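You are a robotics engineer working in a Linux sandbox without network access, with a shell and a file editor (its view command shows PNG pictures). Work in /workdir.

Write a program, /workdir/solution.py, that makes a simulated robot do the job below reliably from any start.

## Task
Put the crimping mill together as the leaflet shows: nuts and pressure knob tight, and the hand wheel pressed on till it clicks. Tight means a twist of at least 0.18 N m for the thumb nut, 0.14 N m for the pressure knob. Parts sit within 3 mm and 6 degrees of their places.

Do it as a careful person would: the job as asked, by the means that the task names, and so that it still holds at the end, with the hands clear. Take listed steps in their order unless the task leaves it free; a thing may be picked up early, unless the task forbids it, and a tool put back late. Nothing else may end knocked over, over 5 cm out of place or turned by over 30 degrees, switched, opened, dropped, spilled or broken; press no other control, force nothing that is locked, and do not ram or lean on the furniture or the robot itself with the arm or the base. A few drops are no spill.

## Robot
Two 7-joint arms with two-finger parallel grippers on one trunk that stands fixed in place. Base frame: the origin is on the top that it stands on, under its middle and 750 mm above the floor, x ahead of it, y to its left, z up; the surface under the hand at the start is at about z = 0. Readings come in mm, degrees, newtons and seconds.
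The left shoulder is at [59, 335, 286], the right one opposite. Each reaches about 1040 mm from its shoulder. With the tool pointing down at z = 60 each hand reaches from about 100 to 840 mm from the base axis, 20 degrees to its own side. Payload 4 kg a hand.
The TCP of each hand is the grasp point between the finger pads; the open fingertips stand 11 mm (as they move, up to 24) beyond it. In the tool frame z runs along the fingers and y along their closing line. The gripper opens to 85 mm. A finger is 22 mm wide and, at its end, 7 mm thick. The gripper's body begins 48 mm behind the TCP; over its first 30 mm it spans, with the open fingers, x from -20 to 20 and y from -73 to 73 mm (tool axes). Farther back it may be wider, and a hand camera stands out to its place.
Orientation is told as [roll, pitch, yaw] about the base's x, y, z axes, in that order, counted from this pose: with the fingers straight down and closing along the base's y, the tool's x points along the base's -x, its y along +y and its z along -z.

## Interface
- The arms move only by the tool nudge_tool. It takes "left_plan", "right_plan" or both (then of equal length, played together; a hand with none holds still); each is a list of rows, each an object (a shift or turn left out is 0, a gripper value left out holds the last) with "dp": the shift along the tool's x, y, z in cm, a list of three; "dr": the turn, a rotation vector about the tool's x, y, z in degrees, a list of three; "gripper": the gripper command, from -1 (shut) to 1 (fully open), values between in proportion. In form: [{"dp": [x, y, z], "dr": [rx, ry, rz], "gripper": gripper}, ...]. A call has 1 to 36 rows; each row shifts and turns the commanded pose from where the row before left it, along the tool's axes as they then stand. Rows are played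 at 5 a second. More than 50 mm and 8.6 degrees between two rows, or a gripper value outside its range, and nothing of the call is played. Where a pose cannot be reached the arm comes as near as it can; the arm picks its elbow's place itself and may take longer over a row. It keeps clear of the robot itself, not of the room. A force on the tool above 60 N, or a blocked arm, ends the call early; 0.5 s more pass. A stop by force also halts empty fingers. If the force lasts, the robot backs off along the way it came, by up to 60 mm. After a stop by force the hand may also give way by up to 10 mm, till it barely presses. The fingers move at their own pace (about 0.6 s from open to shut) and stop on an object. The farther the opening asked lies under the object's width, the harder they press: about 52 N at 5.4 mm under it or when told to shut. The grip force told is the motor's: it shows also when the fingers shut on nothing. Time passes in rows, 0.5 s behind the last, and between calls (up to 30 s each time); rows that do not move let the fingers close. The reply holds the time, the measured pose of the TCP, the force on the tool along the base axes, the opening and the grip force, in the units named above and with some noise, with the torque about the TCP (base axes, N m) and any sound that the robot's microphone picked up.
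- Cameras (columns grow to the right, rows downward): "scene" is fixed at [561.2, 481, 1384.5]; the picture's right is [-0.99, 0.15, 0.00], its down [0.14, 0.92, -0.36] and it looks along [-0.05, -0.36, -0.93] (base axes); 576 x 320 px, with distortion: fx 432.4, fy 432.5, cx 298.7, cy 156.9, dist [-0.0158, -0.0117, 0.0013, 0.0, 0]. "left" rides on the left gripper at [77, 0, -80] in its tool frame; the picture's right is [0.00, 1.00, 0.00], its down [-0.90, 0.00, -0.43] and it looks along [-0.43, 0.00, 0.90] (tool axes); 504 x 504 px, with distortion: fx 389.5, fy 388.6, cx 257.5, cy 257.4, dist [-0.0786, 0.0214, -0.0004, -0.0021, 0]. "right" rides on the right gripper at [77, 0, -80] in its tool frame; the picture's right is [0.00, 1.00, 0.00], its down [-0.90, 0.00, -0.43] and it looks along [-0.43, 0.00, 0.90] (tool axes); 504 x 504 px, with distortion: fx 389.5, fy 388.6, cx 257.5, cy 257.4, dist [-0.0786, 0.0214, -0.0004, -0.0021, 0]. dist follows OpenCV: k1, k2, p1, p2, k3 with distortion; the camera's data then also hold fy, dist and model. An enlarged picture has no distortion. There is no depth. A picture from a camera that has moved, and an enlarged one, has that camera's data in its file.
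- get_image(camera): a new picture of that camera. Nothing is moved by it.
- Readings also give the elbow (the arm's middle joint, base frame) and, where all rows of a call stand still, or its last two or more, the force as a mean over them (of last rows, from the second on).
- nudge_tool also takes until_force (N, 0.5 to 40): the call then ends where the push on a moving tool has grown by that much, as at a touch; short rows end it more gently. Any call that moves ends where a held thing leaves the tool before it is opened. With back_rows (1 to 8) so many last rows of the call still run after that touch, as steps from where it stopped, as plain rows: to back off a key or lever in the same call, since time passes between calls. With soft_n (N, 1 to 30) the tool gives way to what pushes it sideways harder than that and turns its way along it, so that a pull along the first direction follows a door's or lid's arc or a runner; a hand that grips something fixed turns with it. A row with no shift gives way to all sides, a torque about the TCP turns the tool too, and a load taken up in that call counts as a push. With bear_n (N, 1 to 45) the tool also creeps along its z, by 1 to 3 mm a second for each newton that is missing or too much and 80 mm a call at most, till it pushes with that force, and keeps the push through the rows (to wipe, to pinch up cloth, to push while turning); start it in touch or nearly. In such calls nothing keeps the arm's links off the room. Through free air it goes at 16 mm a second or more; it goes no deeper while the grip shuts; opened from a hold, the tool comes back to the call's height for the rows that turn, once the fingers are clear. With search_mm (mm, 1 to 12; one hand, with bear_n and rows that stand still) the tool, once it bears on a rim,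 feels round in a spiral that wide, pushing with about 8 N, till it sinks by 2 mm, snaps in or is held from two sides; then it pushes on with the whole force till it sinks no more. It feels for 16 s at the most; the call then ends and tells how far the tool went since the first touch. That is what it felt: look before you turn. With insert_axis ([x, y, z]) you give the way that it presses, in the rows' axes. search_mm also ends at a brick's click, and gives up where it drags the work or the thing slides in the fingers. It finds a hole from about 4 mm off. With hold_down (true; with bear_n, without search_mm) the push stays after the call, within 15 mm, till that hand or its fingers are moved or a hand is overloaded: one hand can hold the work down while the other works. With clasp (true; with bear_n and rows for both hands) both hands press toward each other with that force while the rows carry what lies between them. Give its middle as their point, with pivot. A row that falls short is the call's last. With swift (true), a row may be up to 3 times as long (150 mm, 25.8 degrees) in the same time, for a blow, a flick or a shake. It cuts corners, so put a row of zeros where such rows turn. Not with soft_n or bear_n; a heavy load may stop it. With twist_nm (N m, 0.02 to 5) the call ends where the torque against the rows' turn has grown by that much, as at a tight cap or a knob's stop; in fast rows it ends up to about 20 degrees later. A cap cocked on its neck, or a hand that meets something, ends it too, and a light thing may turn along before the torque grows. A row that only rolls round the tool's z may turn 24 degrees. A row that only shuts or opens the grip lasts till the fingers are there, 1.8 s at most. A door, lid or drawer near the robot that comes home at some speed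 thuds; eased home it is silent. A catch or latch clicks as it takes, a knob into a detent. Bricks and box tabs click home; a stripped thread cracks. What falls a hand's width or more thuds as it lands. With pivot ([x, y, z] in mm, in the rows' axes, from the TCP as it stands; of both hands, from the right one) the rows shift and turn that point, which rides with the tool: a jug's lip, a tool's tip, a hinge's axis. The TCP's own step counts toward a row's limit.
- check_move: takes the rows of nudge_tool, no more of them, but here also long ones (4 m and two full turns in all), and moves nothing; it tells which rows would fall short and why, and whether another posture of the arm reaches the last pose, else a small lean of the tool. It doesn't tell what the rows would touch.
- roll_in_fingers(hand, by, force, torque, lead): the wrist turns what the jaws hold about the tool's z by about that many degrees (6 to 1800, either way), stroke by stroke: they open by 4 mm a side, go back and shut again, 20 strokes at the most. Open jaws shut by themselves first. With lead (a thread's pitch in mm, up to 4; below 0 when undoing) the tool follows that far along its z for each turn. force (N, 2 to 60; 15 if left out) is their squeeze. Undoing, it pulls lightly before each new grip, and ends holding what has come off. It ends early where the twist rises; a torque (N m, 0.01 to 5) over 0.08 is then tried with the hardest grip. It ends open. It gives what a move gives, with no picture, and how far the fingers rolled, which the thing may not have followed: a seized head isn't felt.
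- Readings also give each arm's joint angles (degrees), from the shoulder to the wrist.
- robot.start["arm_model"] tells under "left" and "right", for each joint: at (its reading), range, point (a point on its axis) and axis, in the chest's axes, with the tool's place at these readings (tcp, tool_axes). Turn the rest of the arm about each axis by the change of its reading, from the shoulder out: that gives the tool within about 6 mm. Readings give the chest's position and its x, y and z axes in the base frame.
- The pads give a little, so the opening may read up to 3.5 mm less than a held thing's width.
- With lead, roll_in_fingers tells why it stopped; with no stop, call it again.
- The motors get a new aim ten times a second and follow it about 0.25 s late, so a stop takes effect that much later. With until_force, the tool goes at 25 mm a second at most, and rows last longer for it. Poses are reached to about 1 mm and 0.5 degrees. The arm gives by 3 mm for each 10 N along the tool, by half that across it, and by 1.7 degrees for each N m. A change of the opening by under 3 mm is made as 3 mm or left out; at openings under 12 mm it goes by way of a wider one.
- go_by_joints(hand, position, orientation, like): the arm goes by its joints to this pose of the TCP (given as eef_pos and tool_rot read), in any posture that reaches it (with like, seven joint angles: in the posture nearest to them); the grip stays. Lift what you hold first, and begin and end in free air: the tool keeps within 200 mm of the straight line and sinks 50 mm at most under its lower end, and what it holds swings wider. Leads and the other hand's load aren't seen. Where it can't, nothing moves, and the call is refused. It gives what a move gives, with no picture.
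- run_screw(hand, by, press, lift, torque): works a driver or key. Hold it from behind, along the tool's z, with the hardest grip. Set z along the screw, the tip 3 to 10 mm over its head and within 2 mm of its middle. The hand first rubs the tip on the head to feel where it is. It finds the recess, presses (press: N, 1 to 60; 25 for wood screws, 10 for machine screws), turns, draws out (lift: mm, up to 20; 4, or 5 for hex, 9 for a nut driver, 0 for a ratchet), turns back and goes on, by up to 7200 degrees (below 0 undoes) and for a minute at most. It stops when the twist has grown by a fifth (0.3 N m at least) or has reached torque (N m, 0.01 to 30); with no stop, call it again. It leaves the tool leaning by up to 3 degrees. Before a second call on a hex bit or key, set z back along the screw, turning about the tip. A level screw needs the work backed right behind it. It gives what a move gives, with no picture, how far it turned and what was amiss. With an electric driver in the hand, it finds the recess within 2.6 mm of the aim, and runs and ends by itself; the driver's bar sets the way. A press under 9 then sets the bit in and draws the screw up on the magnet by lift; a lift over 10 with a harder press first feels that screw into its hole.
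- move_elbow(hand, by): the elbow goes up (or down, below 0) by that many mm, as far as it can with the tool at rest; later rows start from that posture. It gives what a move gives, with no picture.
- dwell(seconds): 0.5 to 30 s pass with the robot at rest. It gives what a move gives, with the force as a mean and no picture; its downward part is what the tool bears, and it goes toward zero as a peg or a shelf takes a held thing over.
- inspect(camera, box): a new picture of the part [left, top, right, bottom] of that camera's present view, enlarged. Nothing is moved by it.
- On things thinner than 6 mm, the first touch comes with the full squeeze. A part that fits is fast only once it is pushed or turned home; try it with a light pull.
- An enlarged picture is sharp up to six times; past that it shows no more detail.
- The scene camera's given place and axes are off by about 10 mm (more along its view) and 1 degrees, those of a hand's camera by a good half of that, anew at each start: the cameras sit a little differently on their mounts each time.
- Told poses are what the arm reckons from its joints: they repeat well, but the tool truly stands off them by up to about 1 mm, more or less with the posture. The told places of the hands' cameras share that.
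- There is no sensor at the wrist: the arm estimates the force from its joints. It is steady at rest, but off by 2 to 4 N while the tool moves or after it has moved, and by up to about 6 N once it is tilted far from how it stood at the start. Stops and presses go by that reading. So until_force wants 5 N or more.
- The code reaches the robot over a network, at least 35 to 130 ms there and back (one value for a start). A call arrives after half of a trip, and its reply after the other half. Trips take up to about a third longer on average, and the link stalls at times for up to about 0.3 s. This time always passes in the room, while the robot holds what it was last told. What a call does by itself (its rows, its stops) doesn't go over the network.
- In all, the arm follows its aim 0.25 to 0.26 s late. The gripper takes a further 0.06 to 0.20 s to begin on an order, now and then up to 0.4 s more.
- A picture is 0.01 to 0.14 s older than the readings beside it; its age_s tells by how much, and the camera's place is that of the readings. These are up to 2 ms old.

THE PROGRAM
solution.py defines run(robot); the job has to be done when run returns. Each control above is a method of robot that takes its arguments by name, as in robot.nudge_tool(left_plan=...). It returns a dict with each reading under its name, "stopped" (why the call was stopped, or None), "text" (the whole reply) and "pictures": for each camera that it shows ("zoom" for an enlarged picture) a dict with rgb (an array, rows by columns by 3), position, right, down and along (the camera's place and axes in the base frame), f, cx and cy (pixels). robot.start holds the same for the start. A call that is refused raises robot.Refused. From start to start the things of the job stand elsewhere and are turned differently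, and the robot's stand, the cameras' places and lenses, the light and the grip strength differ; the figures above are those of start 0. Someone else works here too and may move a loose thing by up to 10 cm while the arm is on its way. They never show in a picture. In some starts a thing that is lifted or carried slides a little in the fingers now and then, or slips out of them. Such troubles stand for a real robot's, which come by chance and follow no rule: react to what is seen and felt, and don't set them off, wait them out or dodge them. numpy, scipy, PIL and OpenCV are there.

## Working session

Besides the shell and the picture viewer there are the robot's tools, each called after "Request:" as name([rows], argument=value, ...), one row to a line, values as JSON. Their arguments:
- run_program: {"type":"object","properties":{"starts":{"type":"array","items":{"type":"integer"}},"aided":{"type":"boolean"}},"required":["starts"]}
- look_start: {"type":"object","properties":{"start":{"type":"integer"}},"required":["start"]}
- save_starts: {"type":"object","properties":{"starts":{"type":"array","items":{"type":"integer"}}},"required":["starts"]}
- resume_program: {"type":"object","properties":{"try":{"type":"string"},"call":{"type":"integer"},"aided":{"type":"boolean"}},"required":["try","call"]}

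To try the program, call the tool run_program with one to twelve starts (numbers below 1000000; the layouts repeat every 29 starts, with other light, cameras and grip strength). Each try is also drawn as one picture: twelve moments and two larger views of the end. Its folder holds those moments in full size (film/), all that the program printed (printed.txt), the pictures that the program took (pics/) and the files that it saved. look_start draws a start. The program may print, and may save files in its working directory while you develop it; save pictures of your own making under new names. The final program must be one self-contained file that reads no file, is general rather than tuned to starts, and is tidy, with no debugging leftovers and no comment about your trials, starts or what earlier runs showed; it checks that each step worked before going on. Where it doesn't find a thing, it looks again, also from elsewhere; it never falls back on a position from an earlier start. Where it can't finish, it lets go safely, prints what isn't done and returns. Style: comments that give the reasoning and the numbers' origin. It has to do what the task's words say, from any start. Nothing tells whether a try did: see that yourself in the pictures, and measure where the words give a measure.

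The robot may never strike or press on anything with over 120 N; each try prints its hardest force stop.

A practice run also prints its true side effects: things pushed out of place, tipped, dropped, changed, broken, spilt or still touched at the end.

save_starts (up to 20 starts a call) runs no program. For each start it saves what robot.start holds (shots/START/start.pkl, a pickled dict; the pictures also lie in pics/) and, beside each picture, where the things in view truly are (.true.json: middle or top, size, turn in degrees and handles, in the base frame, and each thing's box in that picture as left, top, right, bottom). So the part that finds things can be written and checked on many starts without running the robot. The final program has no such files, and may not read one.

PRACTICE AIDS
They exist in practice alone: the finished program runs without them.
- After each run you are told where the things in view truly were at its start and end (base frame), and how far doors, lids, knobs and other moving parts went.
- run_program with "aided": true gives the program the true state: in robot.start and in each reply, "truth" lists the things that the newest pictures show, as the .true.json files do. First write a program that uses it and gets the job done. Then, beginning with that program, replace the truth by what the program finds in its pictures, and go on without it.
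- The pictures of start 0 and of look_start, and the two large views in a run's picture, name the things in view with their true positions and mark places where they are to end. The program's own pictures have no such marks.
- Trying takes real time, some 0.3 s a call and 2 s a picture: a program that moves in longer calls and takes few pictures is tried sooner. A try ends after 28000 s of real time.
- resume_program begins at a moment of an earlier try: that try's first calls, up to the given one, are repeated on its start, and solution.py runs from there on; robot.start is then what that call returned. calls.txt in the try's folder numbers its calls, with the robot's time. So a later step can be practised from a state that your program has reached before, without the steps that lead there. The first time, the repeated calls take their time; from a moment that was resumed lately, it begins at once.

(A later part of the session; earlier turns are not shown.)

```bash
cd /workdir/dev; cat m4_plan.py m5_find.py
```

```text
# ---------------------------------------------------------------- planning grips
class Relief:
    """The height of all that stands on the table, in cells of 1 mm."""

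    CORNER, SIZE = np.array([-200, -950]), np.array([1400, 1900])

    def __init__(self, things, ground):
        heights = np.full(self.SIZE, ground, np.float32)
        for thing in things:
            (x, y), patch = relief_patch(thing.kind.shape, tuple(thing.pose.round(4).ravel()))
            part = heights[x:x + patch.shape[0], y:y + patch.shape[1]]
            np.maximum(part, patch, out=part)
        self.grown = {0: heights}

    @classmethod
    def cells(cls, points):
        return np.clip(np.rint(points[..., :2]).astype(int) - cls.CORNER, 0, cls.SIZE - 1)

    def heights(self, points, room=0):
        """The greatest height within room mm of each point."""
        if room not in self.grown:
            self.grown[room] = cv2.dilate(self.grown[0], cv2.getStructuringElement(cv2.MORPH_ELLIPSE, (2 * room + 1,) * 2))
        return self.grown[room][tuple(self.cells(points).T)]

    def lift(self, points, room=0):
        """How far the points have to rise to be clear of everything within room mm; below 0 where they are."""
        return float((self.heights(points, room) - points[:, 2]).max())


@functools.lru_cache(64)
def relief_patch(shape, pose):
    """The heights of a shape at a pose (16 numbers), found by rays from far above, and the first cell of them."""
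    pose, far = np.reshape(pose, (4, 4)), 1e6
    cells = Relief.cells(carry(pose, shape.skin))
    low, high = np.maximum(cells.min(0) - 2, 0), np.minimum(cells.max(0) + 3, Relief.SIZE)
    x, y = np.mgrid[low[0]:high[0], low[1]:high[1]]
    feet, back = np.c_[np.c_[x.ravel(), y.ravel()] + Relief.CORNER, np.zeros(x.size)], inverse(pose)
    entry = shape.entry(carry(back, (*pose[:2, 3], far)), carry(back, feet), 0.0)
    return low, (far * (1 - entry)).reshape(x.shape).astype(np.float32)


APPROACH_SLACK, RELEASE_SLACK = 9, 4    # by how much the fingers stand wider than the part, before and after the grip
TIP_GAP = 0.8                           # between the finger tips and what lies under them
STEEPEST = 56                           # degrees of tilt; beyond, the gripper's body comes down on the table
LEAST_HOLD = 0.2


@functools.cache
def finger_sweep(width, slack):
    """Points all over the hand, both shut on this width and opened by the slack."""
    return np.vstack([hand_shape(round(width + slack)).skin, hand_shape(round(width), False).skin])


def drawn_back(tool, relief, points, spare=0.0):
    """The tool's pose, slid up between its pads till the points are clear but for spare mm; None if they never are."""
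    up = unit(EZ - tool[2, 1] * tool[:3, 1])
    for _ in range(3):
        lift = relief.lift(carry(tool, points)) + TIP_GAP - spare
        if lift < 0.05:
            return tool
        tool = shift(up * lift / up[2]) @ tool
    return None


def cramped(tool, relief, points):
    """A cost for what stands within 4 mm beside the hand."""
    return min(1.5, 0.3 * max(0.0, relief.lift(carry(tool, points), 4)))


def grips_on(kind, pose, relief):
    """All grips on a part that lies at this pose: (faces, the tool's pose in the part's axes, cost)."""
    grips = []
    for faces in kind.faces:
        if abs((pose @ faces.axes)[2, 1]) > 0.65:
            continue
        points = finger_sweep(faces.width, APPROACH_SLACK)
        for angle, flip in itertools.product(range(0, 360, 5), (0, 180)):
            grip = faces.axes @ turn(EY, angle) @ turn(EZ, flip)
            tilt = tilt_of(pose @ grip)
            if tilt > STEEPEST:
                continue
            bite = carry(inverse(grip), faces.patch)[:, 2].max() + 2.5
            tool = drawn_back(pose @ grip @ shift(0, 0, bite - finger_tip(faces.width)), relief, points)
            if tool is not None and faces.hold(inverse(pose) @ tool) >= LEAST_HOLD:
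                grips.append((faces, inverse(pose) @ tool, 0.03 * tilt + cramped(tool, relief, points)))
    return grips


class Plan:
    """How a part is moved: by which hand and grip, to which pose, and how far short of that it is let go.

    seat is that pose in the frame's axes, or None if the part is only set down to be taken afresh.
    """

    def __init__(self, hand, faces, grip, target, seat, drop, cost):
        self.hand, self.faces, self.grip, self.target = hand, faces, grip, target
        self.seat, self.drop, self.cost = seat, drop, cost


def plans_for(kind, pose, grips, targets, hands, relief):
    """Yields ways to bring a part from its pose to one of the targets (pose, seat), roughly the cheapest first.

    hands holds what each hand costs in itself.
    """
    if not grips or not targets:
        return
    seated = targets[0][1] is not None
    held = np.array([grip for _, grip, _ in grips])
    taken, placed = pose @ held, np.array([target for target, _ in targets])[None] @ held[:, None]
    lean = tilt_of(placed)
    fits = np.array([faces.fits or not seated for faces, _, _ in grips])[:, None]
    common = np.array([cost + 4 * (1 - faces.hold(grip)) for faces, grip, cost in grips])[:, None]
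    common = np.where(fits & (lean < STEEPEST), common + 0.05 * lean, np.inf)
    above = shift(0, 0, 20 + kind.entry * seated)
    threaded = seated and kind.thread is not None
    costs = np.array([common + extra + 2 * (threaded and ~hand.can_screw(placed))
                      + 0.002 * apart_in_turn(hand.pose, taken)[:, None]
                      + np.maximum(hand.strain(taken), hand.strain(shift(0, 0, 50) @ taken))[:, None]
                      + np.maximum(hand.strain(placed), hand.strain(above @ placed)) for hand, extra in hands.items()])
    for index in np.argsort(costs, axis=None):
        if not np.isfinite(costs.flat[index]):
            return
        h, g, t = np.unravel_index(index, costs.shape)
        (faces, grip, _), (target, seat) = grips[g], targets[t]
        points, allowed = finger_sweep(faces.width, RELEASE_SLACK), kind.drop * seated
        tool = drawn_back(target @ grip, relief, points, allowed)
        if tool is None:
            continue
        shallower = inverse(target) @ tool
        hold = faces.hold(shallower)
        if hold < LEAST_HOLD or relief.lift(carry(pose @ shallower, finger_sweep(faces.width, APPROACH_SLACK))) > 0:
            continue
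        drop = float(np.clip(relief.lift(carry(tool, points)) + TIP_GAP, 0, allowed))
        more = 4 * (faces.hold(grip) - hold) + 0.03 * drop + cramped(shift(0, 0, drop) @ tool, relief, points) * (not seated)
        yield costs.flat[index], Plan(list(hands)[h], faces, shallower, target, seat, drop, costs.flat[index] + more)


def cheapest(plans):
    """The best of plans that come with a rising lower bound of their cost; None if there is none."""
    best = None
    for bound, plan in plans:
        if best and bound >= best.cost:
            break
        if not best or plan.cost < best.cost:
            best = plan
    return best


# ---------------------------------------------------------------- searching pictures
def between(value, low, high, slack):
    """1 from low to high, falling to 0 within the slack."""
    return np.clip(1 + np.minimum(value - low, high - value) / slack, 0, 1)


def likeness(view, rgb, colour):
    """How well pixels of a view fit a colour, 0 to 1."""
    hue, chroma, light = cv2.split(cv2.cvtColor(rgb.astype(np.float32) / view.white, cv2.COLOR_RGB2HSV))
    hues, chromas, lights = COLOURS[colour]
    fits = between(chroma, *chromas, 0.1) * between(light, *lights, 0.12)
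    return fits * between(wrap(hue - np.mean(hues)), -np.ptp(hues) / 2, np.ptp(hues) / 2, 8) if hues else fits


# Hue in degrees, saturation and brightness, as measured in pictures that were scaled to make the table white.
COLOURS = {"crimson": ((332, 350), (0.33, 0.9), (0.2, 2)), "red": ((357, 372), (0.4, 1), (0.3, 2)),
           "brass": ((36, 56), (0.5, 1), (0.15, 2)), "teal": ((175, 195), (0.18, 0.5), (0.4, 2)),
           "blue": ((200, 225), (0.3, 1), (0.1, 2)), "black": (None, (0, 0.3), (0, 0.48)),
           "pale": (None, (0, 0.08), (0.72, 2)), "steel": (None, (0, 0.12), (0.4, 2)),
           "grey": ((200, 260), (0.04, 0.15), (0.55, 0.88))}
DIRECTIONS = 12   # into so many directions the edges are sorted


class Chart:
    """A view redrawn on a level plane: a layer of edges for each direction, and one for each of some colours."""

    def __init__(self, view, centre, half, height, cell, colours, others):
        self.eye, self.height, self.cell = view.camera[:3, 3], height, cell
        self.corner, size = np.array(centre[:2]) - half, int(2 * half / cell) + 1
        x, y = self.corner[:, None, None] + cell * np.mgrid[:size, :size]
        pixels = view.project(np.dstack([x, y, np.full(x.shape, height)])).astype(np.float32)
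        coarse = cell * view.scale_at((*centre[:2], height))
        level = int(np.clip(np.log2(coarse * 1.1), 0, 3))
        flat = cv2.remap(view.level(level), pixels, None, cv2.INTER_LINEAR, borderMode=cv2.BORDER_REPLICATE)
        along_x, along_y = (cv2.Sobel(flat, -1, *order, scale=1 / 8) for order in ((0, 1), (1, 0)))
        doubled = ((along_x + 1j * along_y) ** 2).sum(2)
        strength, across = np.sqrt(np.abs(doubled)).astype(np.float32), np.angle(doubled) / 2
        step = np.dstack([np.sin(across), np.cos(across)]).astype(np.float32)
        grid = np.dstack(np.mgrid[:size, :size][::-1]).astype(np.float32)
        crest = np.all([strength >= 0.9 * cv2.remap(strength, grid + side * step, None, cv2.INTER_LINEAR) for side in SIDES], 0)
        inside = ((pixels > 2) & (pixels < view.size - 2)).all(2)
        sure = np.sqrt(np.clip((strength - FAINT) / (PLAIN - FAINT), 0, 1)) * crest * inside
        layers = []
        for direction in np.arange(DIRECTIONS) * np.pi / DIRECTIONS:
            edges = (sure * np.maximum(np.cos(2 * (across - direction)), 0) ** 3).astype(np.float32)
            layers.append(np.maximum(edges, 0.7 * cv2.dilate(edges, np.ones((3, 3)))))
        rgb = cv2.remap(view.rgb, pixels, None, cv2.INTER_LINEAR)
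        free = inside * cv2.remap(view.uncovered(others), pixels, None, cv2.INTER_NEAREST)
        self.layer_of = {colour: DIRECTIONS + n for n, colour in enumerate(colours)}
        self.layers = (255 * np.array(layers + [likeness(view, rgb, colour) * free for colour in colours])).astype(np.uint8)

    def cells(self, points):
        """Where points of the room show on the chart, in cells."""
        on_plane = self.eye + (points - self.eye) * (self.height - self.eye[2]) / (points[:, 2:] - self.eye[2])
        return (on_plane[:, :2] - self.corner) / self.cell

    def tinted_near(self, place, cells):
        low, high = (np.clip((place - self.corner) / self.cell + side * cells, 0, None).astype(int) for side in SIDES)
        return (self.layers[DIRECTIONS:, low[0]:high[0], low[1]:high[1]] > 128).sum((1, 2)).min() > 20

    def scores(self, kind, pose, reach):
        """How well a thing matches at each shift of up to reach cells from the pose."""
        eye = carry(inverse(pose), self.eye)
        points, tangents, _ = kind.shape.sketch(eye)
        cells = self.cells(carry(pose, points))
        along = self.cells(carry(pose, points + tangents)) - cells
        directions = np.rint(np.arctan2(along[:, 0], -along[:, 1]) * DIRECTIONS / np.pi).astype(int) % DIRECTIONS
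        windows = np.lib.stride_tricks.sliding_window_view(self.layers, (2 * reach + 1,) * 2, axis=(1, 2))

        def mean(layers, cells):
            x, y = np.clip(np.rint(cells).astype(int) - reach, 0, windows.shape[1] - 1).T
            return windows[layers, x, y].sum(0, np.uint16) / (255 * len(cells))

        tints = [mean(self.layer_of[colour], self.cells(carry(pose, patch))) for colour, patch in kind.patches(eye)]
        return mean(directions, cells) * np.prod(0.2 + 0.8 * np.array(tints), axis=0) ** (1 / len(tints))


def search(view, kind, rests, centre, reach, count=1, allowed=None, others=()):
    """The best poses of a thing whose middle lies within reach mm of the centre: [(score, pose)].

    rests are the ways that it may lie, as poses over the origin; each is tried at all headings.
    """
    if not rests:
        return []
    cell = max(1.0, kind.radius / 40)
    height = np.mean([carry(rest, kind.middle)[2] for rest in rests])
    chart = Chart(view, centre, reach + 1.8 * kind.radius + 10, height, cell, {kind.colour, *["black"] * any(kind.black)}, others)
    # A template holds only as far as the parallax of the thing's height stays within a cell or two.
    span = min(reach, 2 * cell * (chart.eye[2] - height) / max(height, 15))
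    steps = np.linspace(-1, 1, 2 * int(np.ceil(reach / span)) + 1)[1::2] * reach
    span = int(np.ceil(reach / len(steps) / cell))
    found = []
    for x, y in itertools.product(centre[0] + steps, centre[1] + steps):
        if not chart.tinted_near((x, y), span + kind.radius / cell):
            continue
        for rest in rests:
            period = kind.period(rest)
            for yaw in np.linspace(0, period, max(1, int(np.radians(period) * kind.radius / (2.5 * cell))), endpoint=False):
                pose = shift(x, y, 0) @ turn(EZ, yaw) @ rest
                if allowed and not allowed(pose):
                    continue
                scores = chart.scores(kind, pose, span)
                best = np.unravel_index(scores.argmax(), scores.shape)
                found.append((scores[best], shift(*(np.array(best) - span) * cell, 0) @ pose))
    kept = []
    for score, pose in sorted(found, key=lambda entry: -entry[0]):
        if all(kind.unlike(pose, other) for _, other in kept):
            kept.append((score, pose))
            if len(kept) == count:
                break
    return kept


def recognise(views, kind, rests, centre, reach, spread, allowed=None, others=()):
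    """The best Fit of a large thing near the centre, from the two likeliest poses in the first view."""
    return max((settle(kind.shape, pose, views, max(3, kind.radius / 20), spread, others)
                for _, pose in search(views[0], kind, rests, centre, reach, 2, allowed, others)),
               key=lambda fit: fit.support, default=Fit(shift(*centre[:2], 0)))


def merit(fit, kind, views, others, whole=True):
    """How surely a fit shows this kind of thing, 0 to 1: by its edges, its colours, and whether it is in view as a whole."""
    tints, in_view = {}, []
    for view in views:
        for colour, patch in kind.patches(carry(inverse(fit.pose), view.camera[:3, 3])):
            points = carry(fit.pose, patch)
            seen = view.shows(points, others)
            in_view += list(seen)
            if seen.any():
                x, y = view.project(points[seen]).astype(int).T
                tints.setdefault(colour, []).extend(likeness(view, view.rgb[y, x][None], colour)[0])
    tint = min((np.mean(shares) for shares in tints.values()), default=0)
    return fit.support * min(1.0, 0.4 + tint) * min(1.0, 0.4 + np.mean(in_view) + (not whole))


def read_part(views, kind, place, floor, others, known=()):
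    """How a part lies that shows within 8 mm of the place, on a floor of this height: (merit, pose).

    known are further poses that it may have.
    """
    resting = [shift(0, 0, floor) @ rest for rest in kind.rests] + kind.stored
    # A small part may lie tipped on a tray's rim, by up to 30 degrees.
    tipped = [kind.laid(turn(turn(EZ, way)[:3, 0], 24) @ rest, 4) for rest in kind.rests for way in range(0, 360, 45)
              if kind.radius < 25]
    found = [(0.0, None)]
    for view in views:
        likely = search(view, kind, resting, place, 8, 3, None, others)
        likely += search(view, kind, resting[:1], place, 8, 1, None, others)
        level = [(start, (4, 4, 0.7, 0.7, 0.7, 6), 1.0) for _, start in likely]
        likely = likely[:2] + search(view, kind, tipped, place, 8, 3, None, others)
        free = [(start, (4, 4, 4, 6, 6, 6), 0.95) for start in (*known, *(pose for _, pose in likely))]
        for start, spread, odds in level + free:
            prior = information_about(inverse(start) @ shift(carry(start, kind.middle)), spread)
            fit = fit_edges(kind.shape, start, views, max(3, kind.radius / 20), prior, others)
            # An underside has fewer edges to miss, so it needs better support to be believed.
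            found.append((merit(fit, kind, views, others) * odds * (1 if kind.tilt(fit.pose) < 37 else 0.92), fit.pose))
    return max(found, key=lambda entry: entry[0])


def likely_places(views, kind, centre, reach, others):
    """Up to three places within reach mm of the centre where the views seem to show such a part."""
    rests = [shift(0, 0, 3) @ rest for rest in kind.rests] + kind.stored
    found = []
    for view in views:
        starts = []
        for _, pose in search(view, kind, rests, centre, reach, 40, None, others):
            if len(starts) < 6 and all(np.linalg.norm(pose[:3, 3] - other[:3, 3]) > 15 for other in starts):
                starts.append(pose)
        fits = [fit_edges(kind.shape, start, views, max(3, kind.radius / 20), (4, 4, 4, 6, 6, 6), others) for start in starts]
        found += [(merit(fit, kind, views, others), carry(fit.pose, kind.middle)) for fit in fits]
    places = []
    for _, middle in sorted(found, key=lambda entry: -entry[0]):
        if len(places) < 3 and all(np.linalg.norm(middle - place) > 10 for place in places):
            places.append(middle)
    return places


def marks_in(views):
    """The places in the room of the marks that both views show."""
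    found = [cv2.SIFT_create(contrastThreshold=0.02).detectAndCompute(cv2.cvtColor(view.rgb, cv2.COLOR_RGB2GRAY), None)
             for view in views]
    pairs = cv2.BFMatcher(crossCheck=True).match(found[0][1], found[1][1]) if all(len(marks) for marks, _ in found) else []
    if not pairs:
        return np.zeros((0, 3))
    a = unit(views[0].ray([found[0][0][pair.queryIdx].pt for pair in pairs]))
    b = unit(views[1].ray([found[1][0][pair.trainIdx].pt for pair in pairs]))
    base, square = views[1].camera[:3, 3] - views[0].camera[:3, 3], np.cross(a, b)
    points = views[0].camera[:3, 3] + a * (dot(np.cross(base, b), square) / (dot(square, square) + 1e-9))[:, None]
    return points[np.abs(unit(square) @ base) < 3]


def leaflet_in(views):
    """The leaflet's pose from the printed marks that lie in a plane of its lean, or None if they are too few."""
    points = marks_in(views)
    points = points[(points[:, 2] > 8) & (points[:, 2] < TALLEST)]
    most, best = 25, None
    for yaw in range(360):
        local = carry(turn(EZ, -yaw), points)
        foot = local[:, 1] - local[:, 2] / np.tan(np.radians(LEAFLET_LEAN))
        agree = np.abs(foot - foot[:, None]) < 4
        if agree.sum(1).max(initial=0) > most:
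            on = agree[agree.sum(1).argmax()]
            most, best = on.sum(), turn(EZ, yaw) @ shift(np.percentile(local[on, 0], (1, 99)).mean(), foot[on].mean(), 0)
    return best
```

```bash
cd /workdir/dev; cat m6_room.py m9_run.py x_log.py x_run.py build.py
```

```text
# ---------------------------------------------------------------- what is known of the room
SURE = 0.57     # the merit from which a part counts as seen: parts get 0.62 and more, what only looks like one 0.54
LEVEL = [np.eye(4)]
# What lies in and round each tray. The first of them lies on the fixtures in the tray's +y half.
CONTENTS = {ROLLER_TRAY: (UPPER, LOWER, GUIDE, LOW, TOP, MIDDLE), YOKE_TRAY: (YOKE, DELIVERY, FEED, BAR, WHEEL, KNOB, NUT)}


class Room:
    """The two hands and all that they have seen."""

    def __init__(self, robot):
        self.link = Link(robot)
        self.hands = [Hand(self.link, side) for side in ("left", "right")]
        self.stand, self.frame, self.leaflet = Thing(STAND, np.eye(4)), None, None
        self.trays, self.parts = [], []
        self.last_seen = {}     # for a kind of which one went missing, where that was

    def standing(self, *without):
        """All things that no hand holds, but for these."""
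        held = [hand.load for hand in self.hands]
        return [thing for thing in (self.stand, self.frame, self.leaflet, *self.trays, *self.parts)
                if thing and thing not in held and thing not in without]

    def relief(self, *without):
        return Relief(self.standing(*without), self.frame.pose[2, 3] if self.leaflet else TALLEST)

    def around(self, thing, pose=None):
        """The shapes and poses of what stands near enough to hide some of a thing."""
        middle = carry(thing.pose if pose is None else pose, thing.kind.middle)
        near = [(other.kind.shape, other.pose) for other in self.standing(thing)
                if np.linalg.norm(other.middle - middle) < other.kind.radius + thing.kind.radius + 30]
        return near + [(hand.load.kind.shape, hand.pose @ hand.load_pose) for hand in self.hands
                       if hand.load and hand.load is not thing]

    def floor_at(self, point):
        in_tray = any((np.abs(carry(inverse(tray.pose), point)[:2]) < TRAY_HALF).all() for tray in self.trays)
        return self.frame.pose[2, 3] + TRAY_FLOOR * in_tray

    def loose(self, kind):
        return [thing for thing in self.parts if thing.kind is kind and thing.seat is None]

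    def forget(self, thing):
        self.parts.remove(thing)
        self.last_seen[thing.kind] = thing.middle

    def move_frame(self, pose):
        self.frame.pose = pose
        for thing in self.parts:
            if thing.seat is not None:
                thing.pose = pose @ thing.seat

    # -------- where the hands go
    def other(self, hand):
        return self.hands[1 - self.hands.index(hand)]

    def hand_for(self, point):
        return min(self.hands, key=lambda hand: np.linalg.norm(hand.shoulder - point))

    def make_way_for(self, hand):
        idle = self.other(hand)
        if apart(idle.pose, idle.rest)[0] > 20:
            idle.go_home(self.relief())

    def viewpoints(self, hand, point, distances):
        """Poses of the tool, within easy reach, that have the point in the middle of the picture: (poses, costs)."""
        poses = np.array([shift(point - carry(pose @ NOMINAL_MOUNT, distance * EZ)) @ pose
                          for distance in distances for pose in pointing_down(15, 30)])
        costs, relief, outline = hand.strain(poses), self.relief(), hand.outline()[::3]
        usable = [n for n in np.flatnonzero(costs < 2) if relief.lift(carry(poses[n], outline), 12) < -15]
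        return poses[usable], costs[usable]

    def go_over(self, hand, point, distance, sight=-EZ, unlike=None):
        """Aims the camera at a point, as nearly along the sight as the arm allows, but from beside an unlike view."""
        self.make_way_for(hand)
        poses, costs = self.viewpoints(hand, point, (distance, distance + 50))
        if not len(poses):
            raise Trouble(f"the {hand.side} camera can't be aimed at {np.round(point)}")
        sights = (poses @ NOMINAL_MOUNT)[:, :3, 2]
        costs = costs + 12 * (1 - sights @ unit(sight)) + 0.004 * apart_in_turn(hand.pose, poses)
        if unlike:
            costs += 8 * np.maximum(0.45 - np.linalg.norm(sights - unlike.camera[:3, 2], axis=1), 0)
        hand.travel(poses[costs.argmin()], self.relief())

    def views_over(self, place):
        """Two sharp views, 25 degrees apart, of all within 250 mm of a place on the table."""
        hand = self.hand_for(place)
        self.go_over(hand, place, 420)
        first = hand.panorama()
        self.go_over(hand, place, 420, unlike=first)
        return [first, hand.panorama()]

    # -------- the frame, and the cameras by it
    def likely_frame_places(self):
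        if self.frame:
            yield self.frame.pose[:3, 3]
        for hand in self.hands:
            hand.go_home(self.relief())
        picture = self.link.call("get_image", camera="scene")["pictures"]["scene"]
        scene = View(picture["rgb"], picture["f"], (picture["cx"], picture["cy"]),
                     upright(picture["down"], picture["along"], picture["position"]))
        # The frame has to stand where both hands reach it.
        yield from (pose[:3, 3] for _, pose in search(scene, FRAME, LEVEL, (500, 0), 400, 3))
        yield from np.array(list(itertools.product((550, 350), (0, -220, 220), (0,))), float)

    def find_frame(self):
        for place in self.likely_frame_places():
            hand = next((hand for hand in self.hands if hand.load), self.hand_for(place))
            self.go_over(hand, place, 420)
            views = [hand.look()]
            if self.frame and self.sight_frame(views):
                return
            fit = recognise(views, FRAME, LEVEL, place, 130, (10, 10, 10, 2, 2, 10))
            if fit.support > 0.4:
                self.frame = self.frame or Thing(FRAME, fit.pose)
                # The frame is the same when turned by half, but the parts on it keep their sides.
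                before = self.frame.pose
                self.move_frame(min((levelled(fit.pose) @ twin for twin in FRAME.twins), key=lambda pose: apart(pose, before)[1]))
                if self.sight_frame(views):
                    return
                self.move_frame(before)
        raise Trouble("the frame isn't seen anywhere")

    def sight_frame(self, views):
        """Takes the frame's pose afresh from these pictures; False if they show that it isn't where it stood."""
        fit = settle(FRAME.shape, self.frame.pose, views, 4, (3, 3, 1, 0.1, 0.1, 2), self.around(self.frame),
                     levelled(self.frame.pose), enough=0.6)
        if fit.support > 0.5:
            self.move_frame(fit.pose)
        return fit.support > 0.5 or fit.count < 40

    def calibrate(self, hand, distance, count):
        """Finds how the camera truly sits on the hand: seen from all sides, the frame must stand at one place."""
        self.make_way_for(hand)
        poses, costs = self.viewpoints(hand, self.frame.middle, (distance,))
        steep = (poses @ NOMINAL_MOUNT)[:, 2, 2] < -0.65
        poses, costs, chosen = poses[steep], costs[steep], []
        if len(poses) < count:
            raise Trouble(f"the {hand.side} camera can't be brought over the frame")
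        for _ in range(count):      # each one as unlike the others as can be, in its turn and in its tilt
            unlike = [0.15 * apart_in_turn(pose, poses) + 57 * np.linalg.norm(poses[:, 2, :3] - pose[2, :3], axis=1)
                      for pose in chosen]
            chosen.append(poses[np.argmax(np.min(unlike, axis=0, initial=90) - 8 * costs)])
        views = []
        for goal in sorted(chosen, key=lambda pose: hand.outward * -wrist_roll(pose, hand.forearms(wrist_of(pose)))):
            hand.travel(goal, self.relief())
            views.append(hand.look(self.frame.middle, 270))
        for reach in (40, 10, 5):
            self.fit_mount(hand, views, reach)

    def fit_mount(self, hand, views, reach):
        """Brings the camera's mount and the frame's pose into line with views that are off by reach mm at most."""
        known = self.frame.pose
        heights = [shift(0, 0, known[2, 3] + z * reach / 3) for z in (-1, 0, 1)]
        fits = [recognise([view], FRAME, heights, known[:3, 3], reach, (10, 10, 10, 2, 2, 3),
                          lambda pose: apart(pose, known)[1] < 25) for view in views]
        good = [(view, fit) for view, fit in zip(views, fits) if fit.support > max(0.4, 0.7 * max(f.support for f in fits))]
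        if len(good) < 3:
            raise Trouble(f"the {hand.side} camera shows the frame in only {len(good)} pictures")
        # Beside what the picture leaves open, the arm's told pose is off by about 0.3 mm and 0.1 degrees.
        weights = [np.linalg.cholesky(np.linalg.inv(np.linalg.inv(fit.information) + np.diag([0.09] * 3 + [0.01] * 3))).T
                   for _, fit in good]
        sights = [(view.told, inverse(view.camera) @ fit.pose) for view, fit in good]

        def misses(x):
            mount, back = small_move(x[:6]), inverse(known @ small_move(x[6:]))
            each = [weight @ twist_of(back @ told @ mount @ seen) for weight, (told, seen) in zip(weights, sights)]
            return np.concatenate([*each, x[:6] / (6, 6, 6, 0.6, 0.6, 0.6)])

        found = least_squares(misses, np.r_[twist_of(hand.mount), np.zeros(6)], loss="soft_l1", f_scale=2).x
        hand.mount = small_move(found[:6])
        self.move_frame(levelled(known @ small_move(found[6:])))
        for view in views:
            view.camera = view.told @ hand.mount

    # -------- leaflet, trays and parts
    def find_leaflet(self, hand):
        """The leaflet is what the hands could knock over. It faces the frame, so it is sought from over the frame."""
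        centre = self.frame.pose[:3, 3]
        for turned in (0, 55, -55, 110, -110, 180):
            way = turn(EZ, heading(-centre) + turned)[:3, 0]
            point = centre + 280 * way + 120 * EZ
            for _ in range(3):
                views = self.stereo_views(hand, point, 0.4 * way - EZ)
                pose = leaflet_in(views) if views else None
                if pose is None:
                    break
                # Its ends are known only if all of it was in view.
                way, aimed, point = pose[:3, 1], point, carry(pose, LEAFLET.middle)
                if np.linalg.norm(point - aimed) < 70:
                    self.leaflet = Thing(LEAFLET, settle(LEAFLET.shape, pose, views, 8, (8, 3, 1, 0.2, 0.2, 1)).pose)
                    return
        raise Trouble("the leaflet isn't seen, so the hands can't go down safely")

    def stereo_views(self, hand, point, sight):
        """Two views of a point, from places 90 mm apart with the camera turned alike; none if it is out of reach."""
        if not len(self.viewpoints(hand, point, (520, 570))[0]):
            return []
        self.go_over(hand, point, 520, sight)
        first = hand.panorama()
        beside = np.array([shift(90 * turn(EZ, way)[:3, 0]) @ hand.aim for way in range(0, 360, 45)])
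        hand.travel(beside[np.argmin(hand.strain(beside) + np.abs((beside - hand.aim)[:, :3, 3] @ sight) / 40)], self.relief())
        return [first, hand.panorama()]

    def find_trays(self):
        """Looks all round the frame, first to its two sides along the leaflet, and lists what lies in each tray."""
        for way in (0, 180, 315, 225, 270):
            place = self.frame.pose[:3, 3] + 300 * (self.leaflet.pose @ turn(EZ, way))[:3, 0]
            if len(self.trays) == 2 or any(np.linalg.norm(tray.middle - place) < 200 for tray in self.trays):
                continue
            hand, spread = self.hand_for(place), (10, 10, 2, 0.3, 0.3, 5)
            self.go_over(hand, place, 420)
            fit = recognise([hand.look()], BARE_TRAY, LEVEL, place, 130, spread)
            if fit.support > 0.4:
                views = self.views_over(fit.pose[:3, 3])
                fit = recognise(views, BARE_TRAY, LEVEL, fit.pose[:3, 3], 40, spread)
                if fit.support > 0.6:
                    self.list_contents(Thing(BARE_TRAY, levelled(fit.pose)), views)

    def list_contents(self, tray, views):
        self.trays.append(tray)
        for kind, (first, *others) in CONTENTS.items():
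            found = self.pick_out(views, first, tray.middle)
            if found:
                tray.kind = kind
                tray.pose = tray.pose @ turn(EZ, 180 * (carry(inverse(tray.pose), found[0].middle)[1] < 0))
                for other in others:
                    self.pick_out(views, other, tray.middle)
                return

    def pick_out(self, views, kind, centre):
        """Adds the missing parts of a kind that the views show within 250 mm of the centre, and returns them."""
        others = [(thing.kind.shape, thing.pose) for thing in self.standing(*self.trays)]
        missing, found = len(kind.seats) - sum(thing.kind is kind for thing in self.parts), []
        places = likely_places(views, kind, centre, 250, others) if missing else []
        for score, pose in sorted((read_part(views, kind, place, self.floor_at(place), others) for place in places),
                                  key=lambda entry: -entry[0]):
            if score > SURE and len(found) < missing and all(
                    np.linalg.norm(carry(pose, kind.middle) - thing.middle) > min(kind.radius, thing.kind.radius, 20)
                    for thing in self.parts):
                found.append(Thing(kind, pose))
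                self.parts.append(found[-1])
        return found

    def seek(self, kind):
        """Looks for a missing part: where it was last seen, in the trays, round the frame, and then farther out."""
        trays = [tray.middle for tray in sorted(self.trays, key=lambda tray: kind not in CONTENTS.get(tray.kind, ()))]
        centres = [*trays[:1], self.frame.pose[:3, 3], *trays[1:]]
        ring = [centre + 260 * turn(EZ, way)[:3, 0] for centre in centres for way in range(0, 360, 60)]
        looked = []
        for place in (*self.last_seen.get(kind, np.zeros(0)).reshape(-1, 3) * (1, 1, 0), *centres, *ring):
            if all(np.linalg.norm(place - other) > 120 for other in looked) and len(
                    self.viewpoints(self.hand_for(place), place, (420, 470))[0]):
                looked.append(place)
                if self.pick_out(self.views_over(place), kind, place):
                    return
        raise Trouble(f"no {kind.name} is seen anywhere")

    def survey(self):
        self.find_frame()
        hand = self.hand_for(self.frame.middle)
        if not self.leaflet:
            self.calibrate(hand, 400, 4)
            self.find_leaflet(hand)
        for hand in (hand, self.other(hand)):
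            self.calibrate(hand, 280, 6)
        self.find_trays()


def run(robot):
    job = Job(robot)
    for step in (job.assemble, job.withdraw):
        try:
            step()
        except (Trouble, ArithmeticError, ValueError, cv2.error) as trouble:
            print(f"Stopped: {trouble}.")
    missing = [kind.name for kind in PARTS for _ in job.free_seats(kind)]
    print(f"Not fitted: {', '.join(missing)}." if missing else "The mill is put together.")


# ---- development only: logging, overlays, state
import pickle, time, os, traceback, glob
np.set_printoptions(precision=2, suppress=True, linewidth=200)
_LOG = open("log.txt", "w")
_N = {"call": 0, "pic": 0, "t0": time.time()}
_print = print
def log(*a, **k):
    _print(*a, file=_LOG, **k); _LOG.flush()
def print(*a, **k):
    log("!!", *a, **k); _print(f"[{_N['call']}]", *(str(x)[:170] for x in a), **k)
_call = Link.call
def _logged(self, control, **a):
    t = time.time()
    r = _call(self, control, **a)
    _N["call"] += 1
    if control not in ("inspect", "get_image"):
        side = a.get("hand") or ("left" if "left_plan" in a else "right")
        rows = a.get(side + "_plan", [])
        opts = {k: v for k, v in a.items() if not k.endswith("_plan") and k != "hand"}
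        extra = [l[:150] for l in r["text"].split("\n") if not l.startswith(("left_", "right_", "chest", "time_s", "left joints", "right joints"))]
        log(f"      #{_N['call']} t={r.get('time_s')} real={time.time()-t:.1f} {control[:6]} {side[0]} n={len(rows)} {opts or ''} p={r.get(side+'_eef_pos')} r={r.get(side+'_tool_rot')} F={r.get(side+'_wrist_force')} M={r.get(side+'_moment')} w={r.get(side+'_width')} g={r.get(side+'_grip_force')} {extra or ''}")
    return r
Link.call = _logged
def snap(tag, views, items, others=()):
    ims = []
    for v in views[-4:]:
        im = np.ascontiguousarray(v.rgb.copy())
        for shape, pose in items:
            if pose is not None:
                for u in v.project(carry(pose, v.edges_of(shape, pose, [o for o in others if o[0] is not shape])[0])):
                    cv2.circle(im, (int(u[0] * 16), int(u[1] * 16)), 12, (0, 255, 0), -1, cv2.LINE_AA, 4)
        ims.append(im)
    h = max(i.shape[0] for i in ims)
    cv2.imwrite(f"s{_N['call']:04d}_{tag.replace(' ', '')}.jpg", np.hstack([np.pad(i, ((0, h - i.shape[0]), (0, 0), (0, 0))) for i in ims])[:, :, ::-1], [1, 82])
_FITS = []
_fit = fit_edges
def fit_edges(*a, **k):
    f = _fit(*a, **k); _FITS.append(f); del _FITS[:-60]
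    return f
def spy(owner, name, after, before=None):
    inner = owner[name] if isinstance(owner, dict) else getattr(owner, name)
    def outer(*a, **k):
        memo = before(*a, **k) if before else None
        r = inner(*a, **k)
        after(r, memo, *a, **k)
        return r
    owner.__setitem__(name, outer) if isinstance(owner, dict) else setattr(owner, name, outer)
def fresh(value=None):
    _FITS.clear(); return value
def _read(r, memo, views, kind, place, floor, others, known=()):
    if r[1] is not None:
        log(f"   read {kind.name} merit {r[0]:.2f} at {carry(r[1], kind.middle).round(1)} tilt {kind.tilt(r[1]):.0f}" + (f" moved {twist_of(inverse(known[0]) @ r[1])}" if known else ""))
    if known: snap("exam" + kind.name, views, [(kind.shape, r[1])], others)
spy(globals(), "read_part", _read)
spy(globals(), "leaflet_in", lambda r, m, views: (log("   leaflet", None if r is None else twist_of(r)), snap("leaf", views, [(LEAFLET.shape, r)])))
spy(globals(), "recognise", lambda r, m, views, kind, *a, **k: log(f"   recognise {kind.name} {r.support:.2f} {r.pose[:3, 3]}") if len(a[0]) == 1 else None)
spy(Job, "find_leaflet", lambda r, m, job, hand: log("   leaflet fit", twist_of(job.leaflet.pose), max(f.support for f in _FITS[-7:])))
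spy(Job, "calibrate", lambda r, m, job, hand, *a: log("   mount", hand.side, twist_of(hand.mount), "frame", twist_of(job.frame.pose)))
spy(Job, "list_contents", lambda r, m, job, tray, views: snap("tray", views, [(t.kind.shape, t.pose) for t in job.standing()]))
spy(Job, "seek", lambda r, m, job, kind: log("   sought", kind.name))
spy(Job, "choose_front", lambda r, m, job: log("   front", heading(job.frame.pose[:3, 0])))
def _sf(r, before, job, views):
    f = max(_FITS, key=lambda f: f.support)
    log(f"   frame {r} sup {f.support:.2f} n {f.count} moved {twist_of(inverse(before) @ f.pose)}")
    if f.support < 0.65: snap("frame", views, [(FRAME.shape, f.pose)], job.around(job.frame))
spy(Job, "sight_frame", _sf, lambda job, views: fresh(job.frame.pose))
def _sl(r, before, job, hand):
    log(f"   load {bool(r)} firm {_FITS[0].support:.2f} n {_FITS[0].count} slid {max(f.support for f in _FITS[1:]):.2f} moved {twist_of(hand.load_pose @ inverse(before))}")
    if r: snap("load", r, [(hand.load.kind.shape, r[0].tool @ hand.load_pose)])
spy(Job, "sight_load", _sl, lambda job, hand: fresh(hand.load_pose))
_merit = merit
def merit(fit, kind, views, others, whole=True):
    m = _merit(fit, kind, views, others, whole)
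    if not whole: _SEAT.append((round(float(m), 2), fit.count, round(float(fit.pose[2, 3]), 1))); _SEAT_VIEWS[:] = [views, others]
    return m
_SEAT, _SEAT_VIEWS = [], []
_ss = Job.sight_seat
def sight_seat(job, hand, thing, seat, allowed):
    _SEAT.clear()
    try: return _ss(job, hand, thing, seat, allowed)
    finally:
        log(f"   seat {thing.kind.name} off {twist_of(inverse(job.frame.pose @ seat) @ thing.pose)} {_SEAT}")
        if _SEAT: snap("seat" + thing.kind.name, _SEAT_VIEWS[0], [(thing.kind.shape, thing.pose)], _SEAT_VIEWS[1])
Job.sight_seat = sight_seat
spy(Job, "examine", lambda p, m, job, t, old: log(f"   plan {t.kind.name} {'PARK ' + str(p.target[:3, 3]) if p.seat is None else ''} {p.hand.side} cost {p.cost:.1f} drop {p.drop:.1f} tilt {tilt_of(t.pose @ p.grip):.0f} lean {tilt_of(p.target @ p.grip):.0f} hold {p.faces.hold(p.grip):.2f}"))
spy(Job, "insert", lambda r, m, job, hand, seat: log("   inserted", twist_of(inverse(job.frame.pose @ seat) @ hand.pose @ hand.load_pose)))
KINDS = {k.name: k for k in (*PARTS, FRAME, ROLLER_TRAY, YOKE_TRAY, BARE_TRAY, LEAFLET)}
def save_state(job, kind):
    th = lambda t: (t.kind.name, t.pose, t.seat, t.set_down)
    st = dict(frame=th(job.frame), leaflet=th(job.leaflet), trays=[th(t) for t in job.trays], parts=[th(t) for t in job.parts], last={k.name: v for k, v in job.last_seen.items()},
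              hands=[(h.mount, h.offset, dict(h.lens, rgb=np.zeros(h.lens["rgb"].shape, bool))) for h in job.hands], arm_model=job.link.readings["arm_model"], readings={k: v for k, v in job.link.readings.items() if k != "pictures"})
    pickle.dump(st, open(f"state_{_N['call']}.pkl", "wb"))
    log(f"== {kind.name} at call {_N['call']} t {job.link.readings['time_s']} real {time.time()-_N['t0']:.0f} cpu {time.process_time():.0f}")
spy(Job, "fit", lambda *a: None, save_state)
def load_state(robot, path):
    st = pickle.load(open(path, "rb"))
    _N["call"] = int(path.split("_")[-1][:-4])
    class R:
        def __getattr__(s, n): return getattr(robot, n)
    r = R(); r.start = dict(st["readings"], pictures={s: h[2] for s, h in zip(("left", "right"), st["hands"])})
    job = Job(r)
    def th(n, p, s, d):
        t = Thing(KINDS[n], p); t.seat, t.set_down = s, d; return t
    job.frame, job.leaflet = th(*st["frame"]), th(*st["leaflet"])
    job.trays, job.parts = [th(*t) for t in st["trays"]], [th(*t) for t in st["parts"]]
    job.last_seen = {KINDS[k]: v for k, v in st["last"].items()}
    for h, (m, o, _) in zip(job.hands, st["hands"]): h.mount, h.offset = m, o; h.aim = h.pose
    return job
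def guarded(job, steps):
    for step in steps:
        try: step()
        except Trouble as trouble: print("Stopped:", trouble)
        except Exception:
            log(traceback.format_exc()); _print(traceback.format_exc()[-500:])
    print("missing", [kind.name for kind in PARTS for _ in job.free_seats(kind)], job.link.readings["time_s"], round(time.time() - _N["t0"]))
def go_on(job, kinds=PARTS):
    for kind in kinds:
        while job.free_seats(kind): job.persist(job.fit, kind)
def run(robot):
    job = Job(robot)
    guarded(job, (job.assemble, job.withdraw))
import sys,glob,os
os.chdir('/workdir/dev')
mods=sorted(glob.glob('m[0-8]_*.py'))
tail=sys.argv[1:] or ['m9_run.py']
open('/workdir/solution.py','w').write(''.join(open(m).read() for m in mods+tail).rstrip()+'\n')
```

```bash
cd /workdir/runs; ls -d 027*; ls 027*start3 | head -100; grep -n "== hand wheel" 027*start3/log.txt
```

```text
027_start19
027_start2
027_start3
027_start4
calls.txt
film
film.png
log.txt
pics
printed.txt
s0027_leaf.jpg
s0065_tray.jpg
s0079_tray.jpg
s0085_examfeedtable.jpg
s0093_load.jpg
s0096_load.jpg
s0101_seatfeedtable.jpg
s0105_examdeliverytable.jpg
s0113_load.jpg
s0116_load.jpg
s0121_seatdeliverytable.jpg
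s0127_exampaperguide.jpg
s0135_load.jpg
s0138_load.jpg
s0143_seatpaperguide.jpg
s0147_exampaperguide.jpg
s0155_load.jpg
s0158_load.jpg
s0164_seatpaperguide.jpg
s0168_examlowbearing.jpg
s0176_load.jpg
s0179_load.jpg
s0188_seatlowbearing.jpg
s0192_examlowbearing.jpg
s0200_load.jpg
s0203_load.jpg
s0212_seatlowbearing.jpg
s0216_examlowerroller.jpg
s0224_load.jpg
s0227_load.jpg
s0233_seatlowerroller.jpg
s0237_exammiddlebearing.jpg
s0245_load.jpg
s0248_load.jpg
s0256_seatmiddlebearing.jpg
s0260_exammiddlebearing.jpg
s0268_load.jpg
s0271_load.jpg
s0279_seatmiddlebearing.jpg
s0283_examupperroller.jpg
s0291_load.jpg
s0294_load.jpg
s0299_seatupperroller.jpg
s0303_examtopbearing.jpg
s0311_load.jpg
s0314_load.jpg
s0319_seattopbearing.jpg
s0323_examtopbearing.jpg
s0331_load.jpg
s0334_load.jpg
s0342_seattopbearing.jpg
s0346_exampressurebar.jpg
s0354_load.jpg
s0357_load.jpg
s0366_seatpressurebar.jpg
s0370_examyoke.jpg
s0378_load.jpg
s0381_load.jpg
s0386_seatyoke.jpg
s0392_examthumbnut.jpg
s0400_load.jpg
s0403_load.jpg
s0423_seatthumbnut.jpg
s0427_examthumbnut.jpg
s0435_load.jpg
s0438_load.jpg
s0448_seatthumbnut.jpg
s0452_exampressureknob.jpg
s0474_exampressureknob.jpg
s0482_load.jpg
s0485_load.jpg
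s0494_seatpressureknob.jpg
s0499_examhandwheel.jpg
s0507_load.jpg
s0510_load.jpg
s0533_load.jpg
s0542_frame.jpg
s0549_frame.jpg
s0551_frame.jpg
s0557_examhandwheel.jpg
s0565_frame.jpg
s0565_load.jpg
s0567_frame.jpg
s0574_frame.jpg
s0576_frame.jpg
s0578_frame.jpg
s0580_frame.jpg
s0582_frame.jpg
s0584_frame.jpg
s0586_frame.jpg
s0588_frame.jpg
s0590_frame.jpg
s0593_frame.jpg
s0593_load.jpg
526:== hand wheel at call 494 t 1220.3 real 2080 cpu 186
586:== hand wheel at call 551 t 1327.7 real 2360 cpu 195
815:== hand wheel at call 737 t 1695.5 real 2919 cpu 277
1067:== hand wheel at call 940 t 2098.7 real 3547 cpu 370
1300:== hand wheel at call 1130 t 2470.3 real 4076 cpu 451
1320:== hand wheel at call 1149 t 2507.4 real 4111 cpu 455
1346:== hand wheel at call 1178 t 2581.5 real 4213 cpu 493
```

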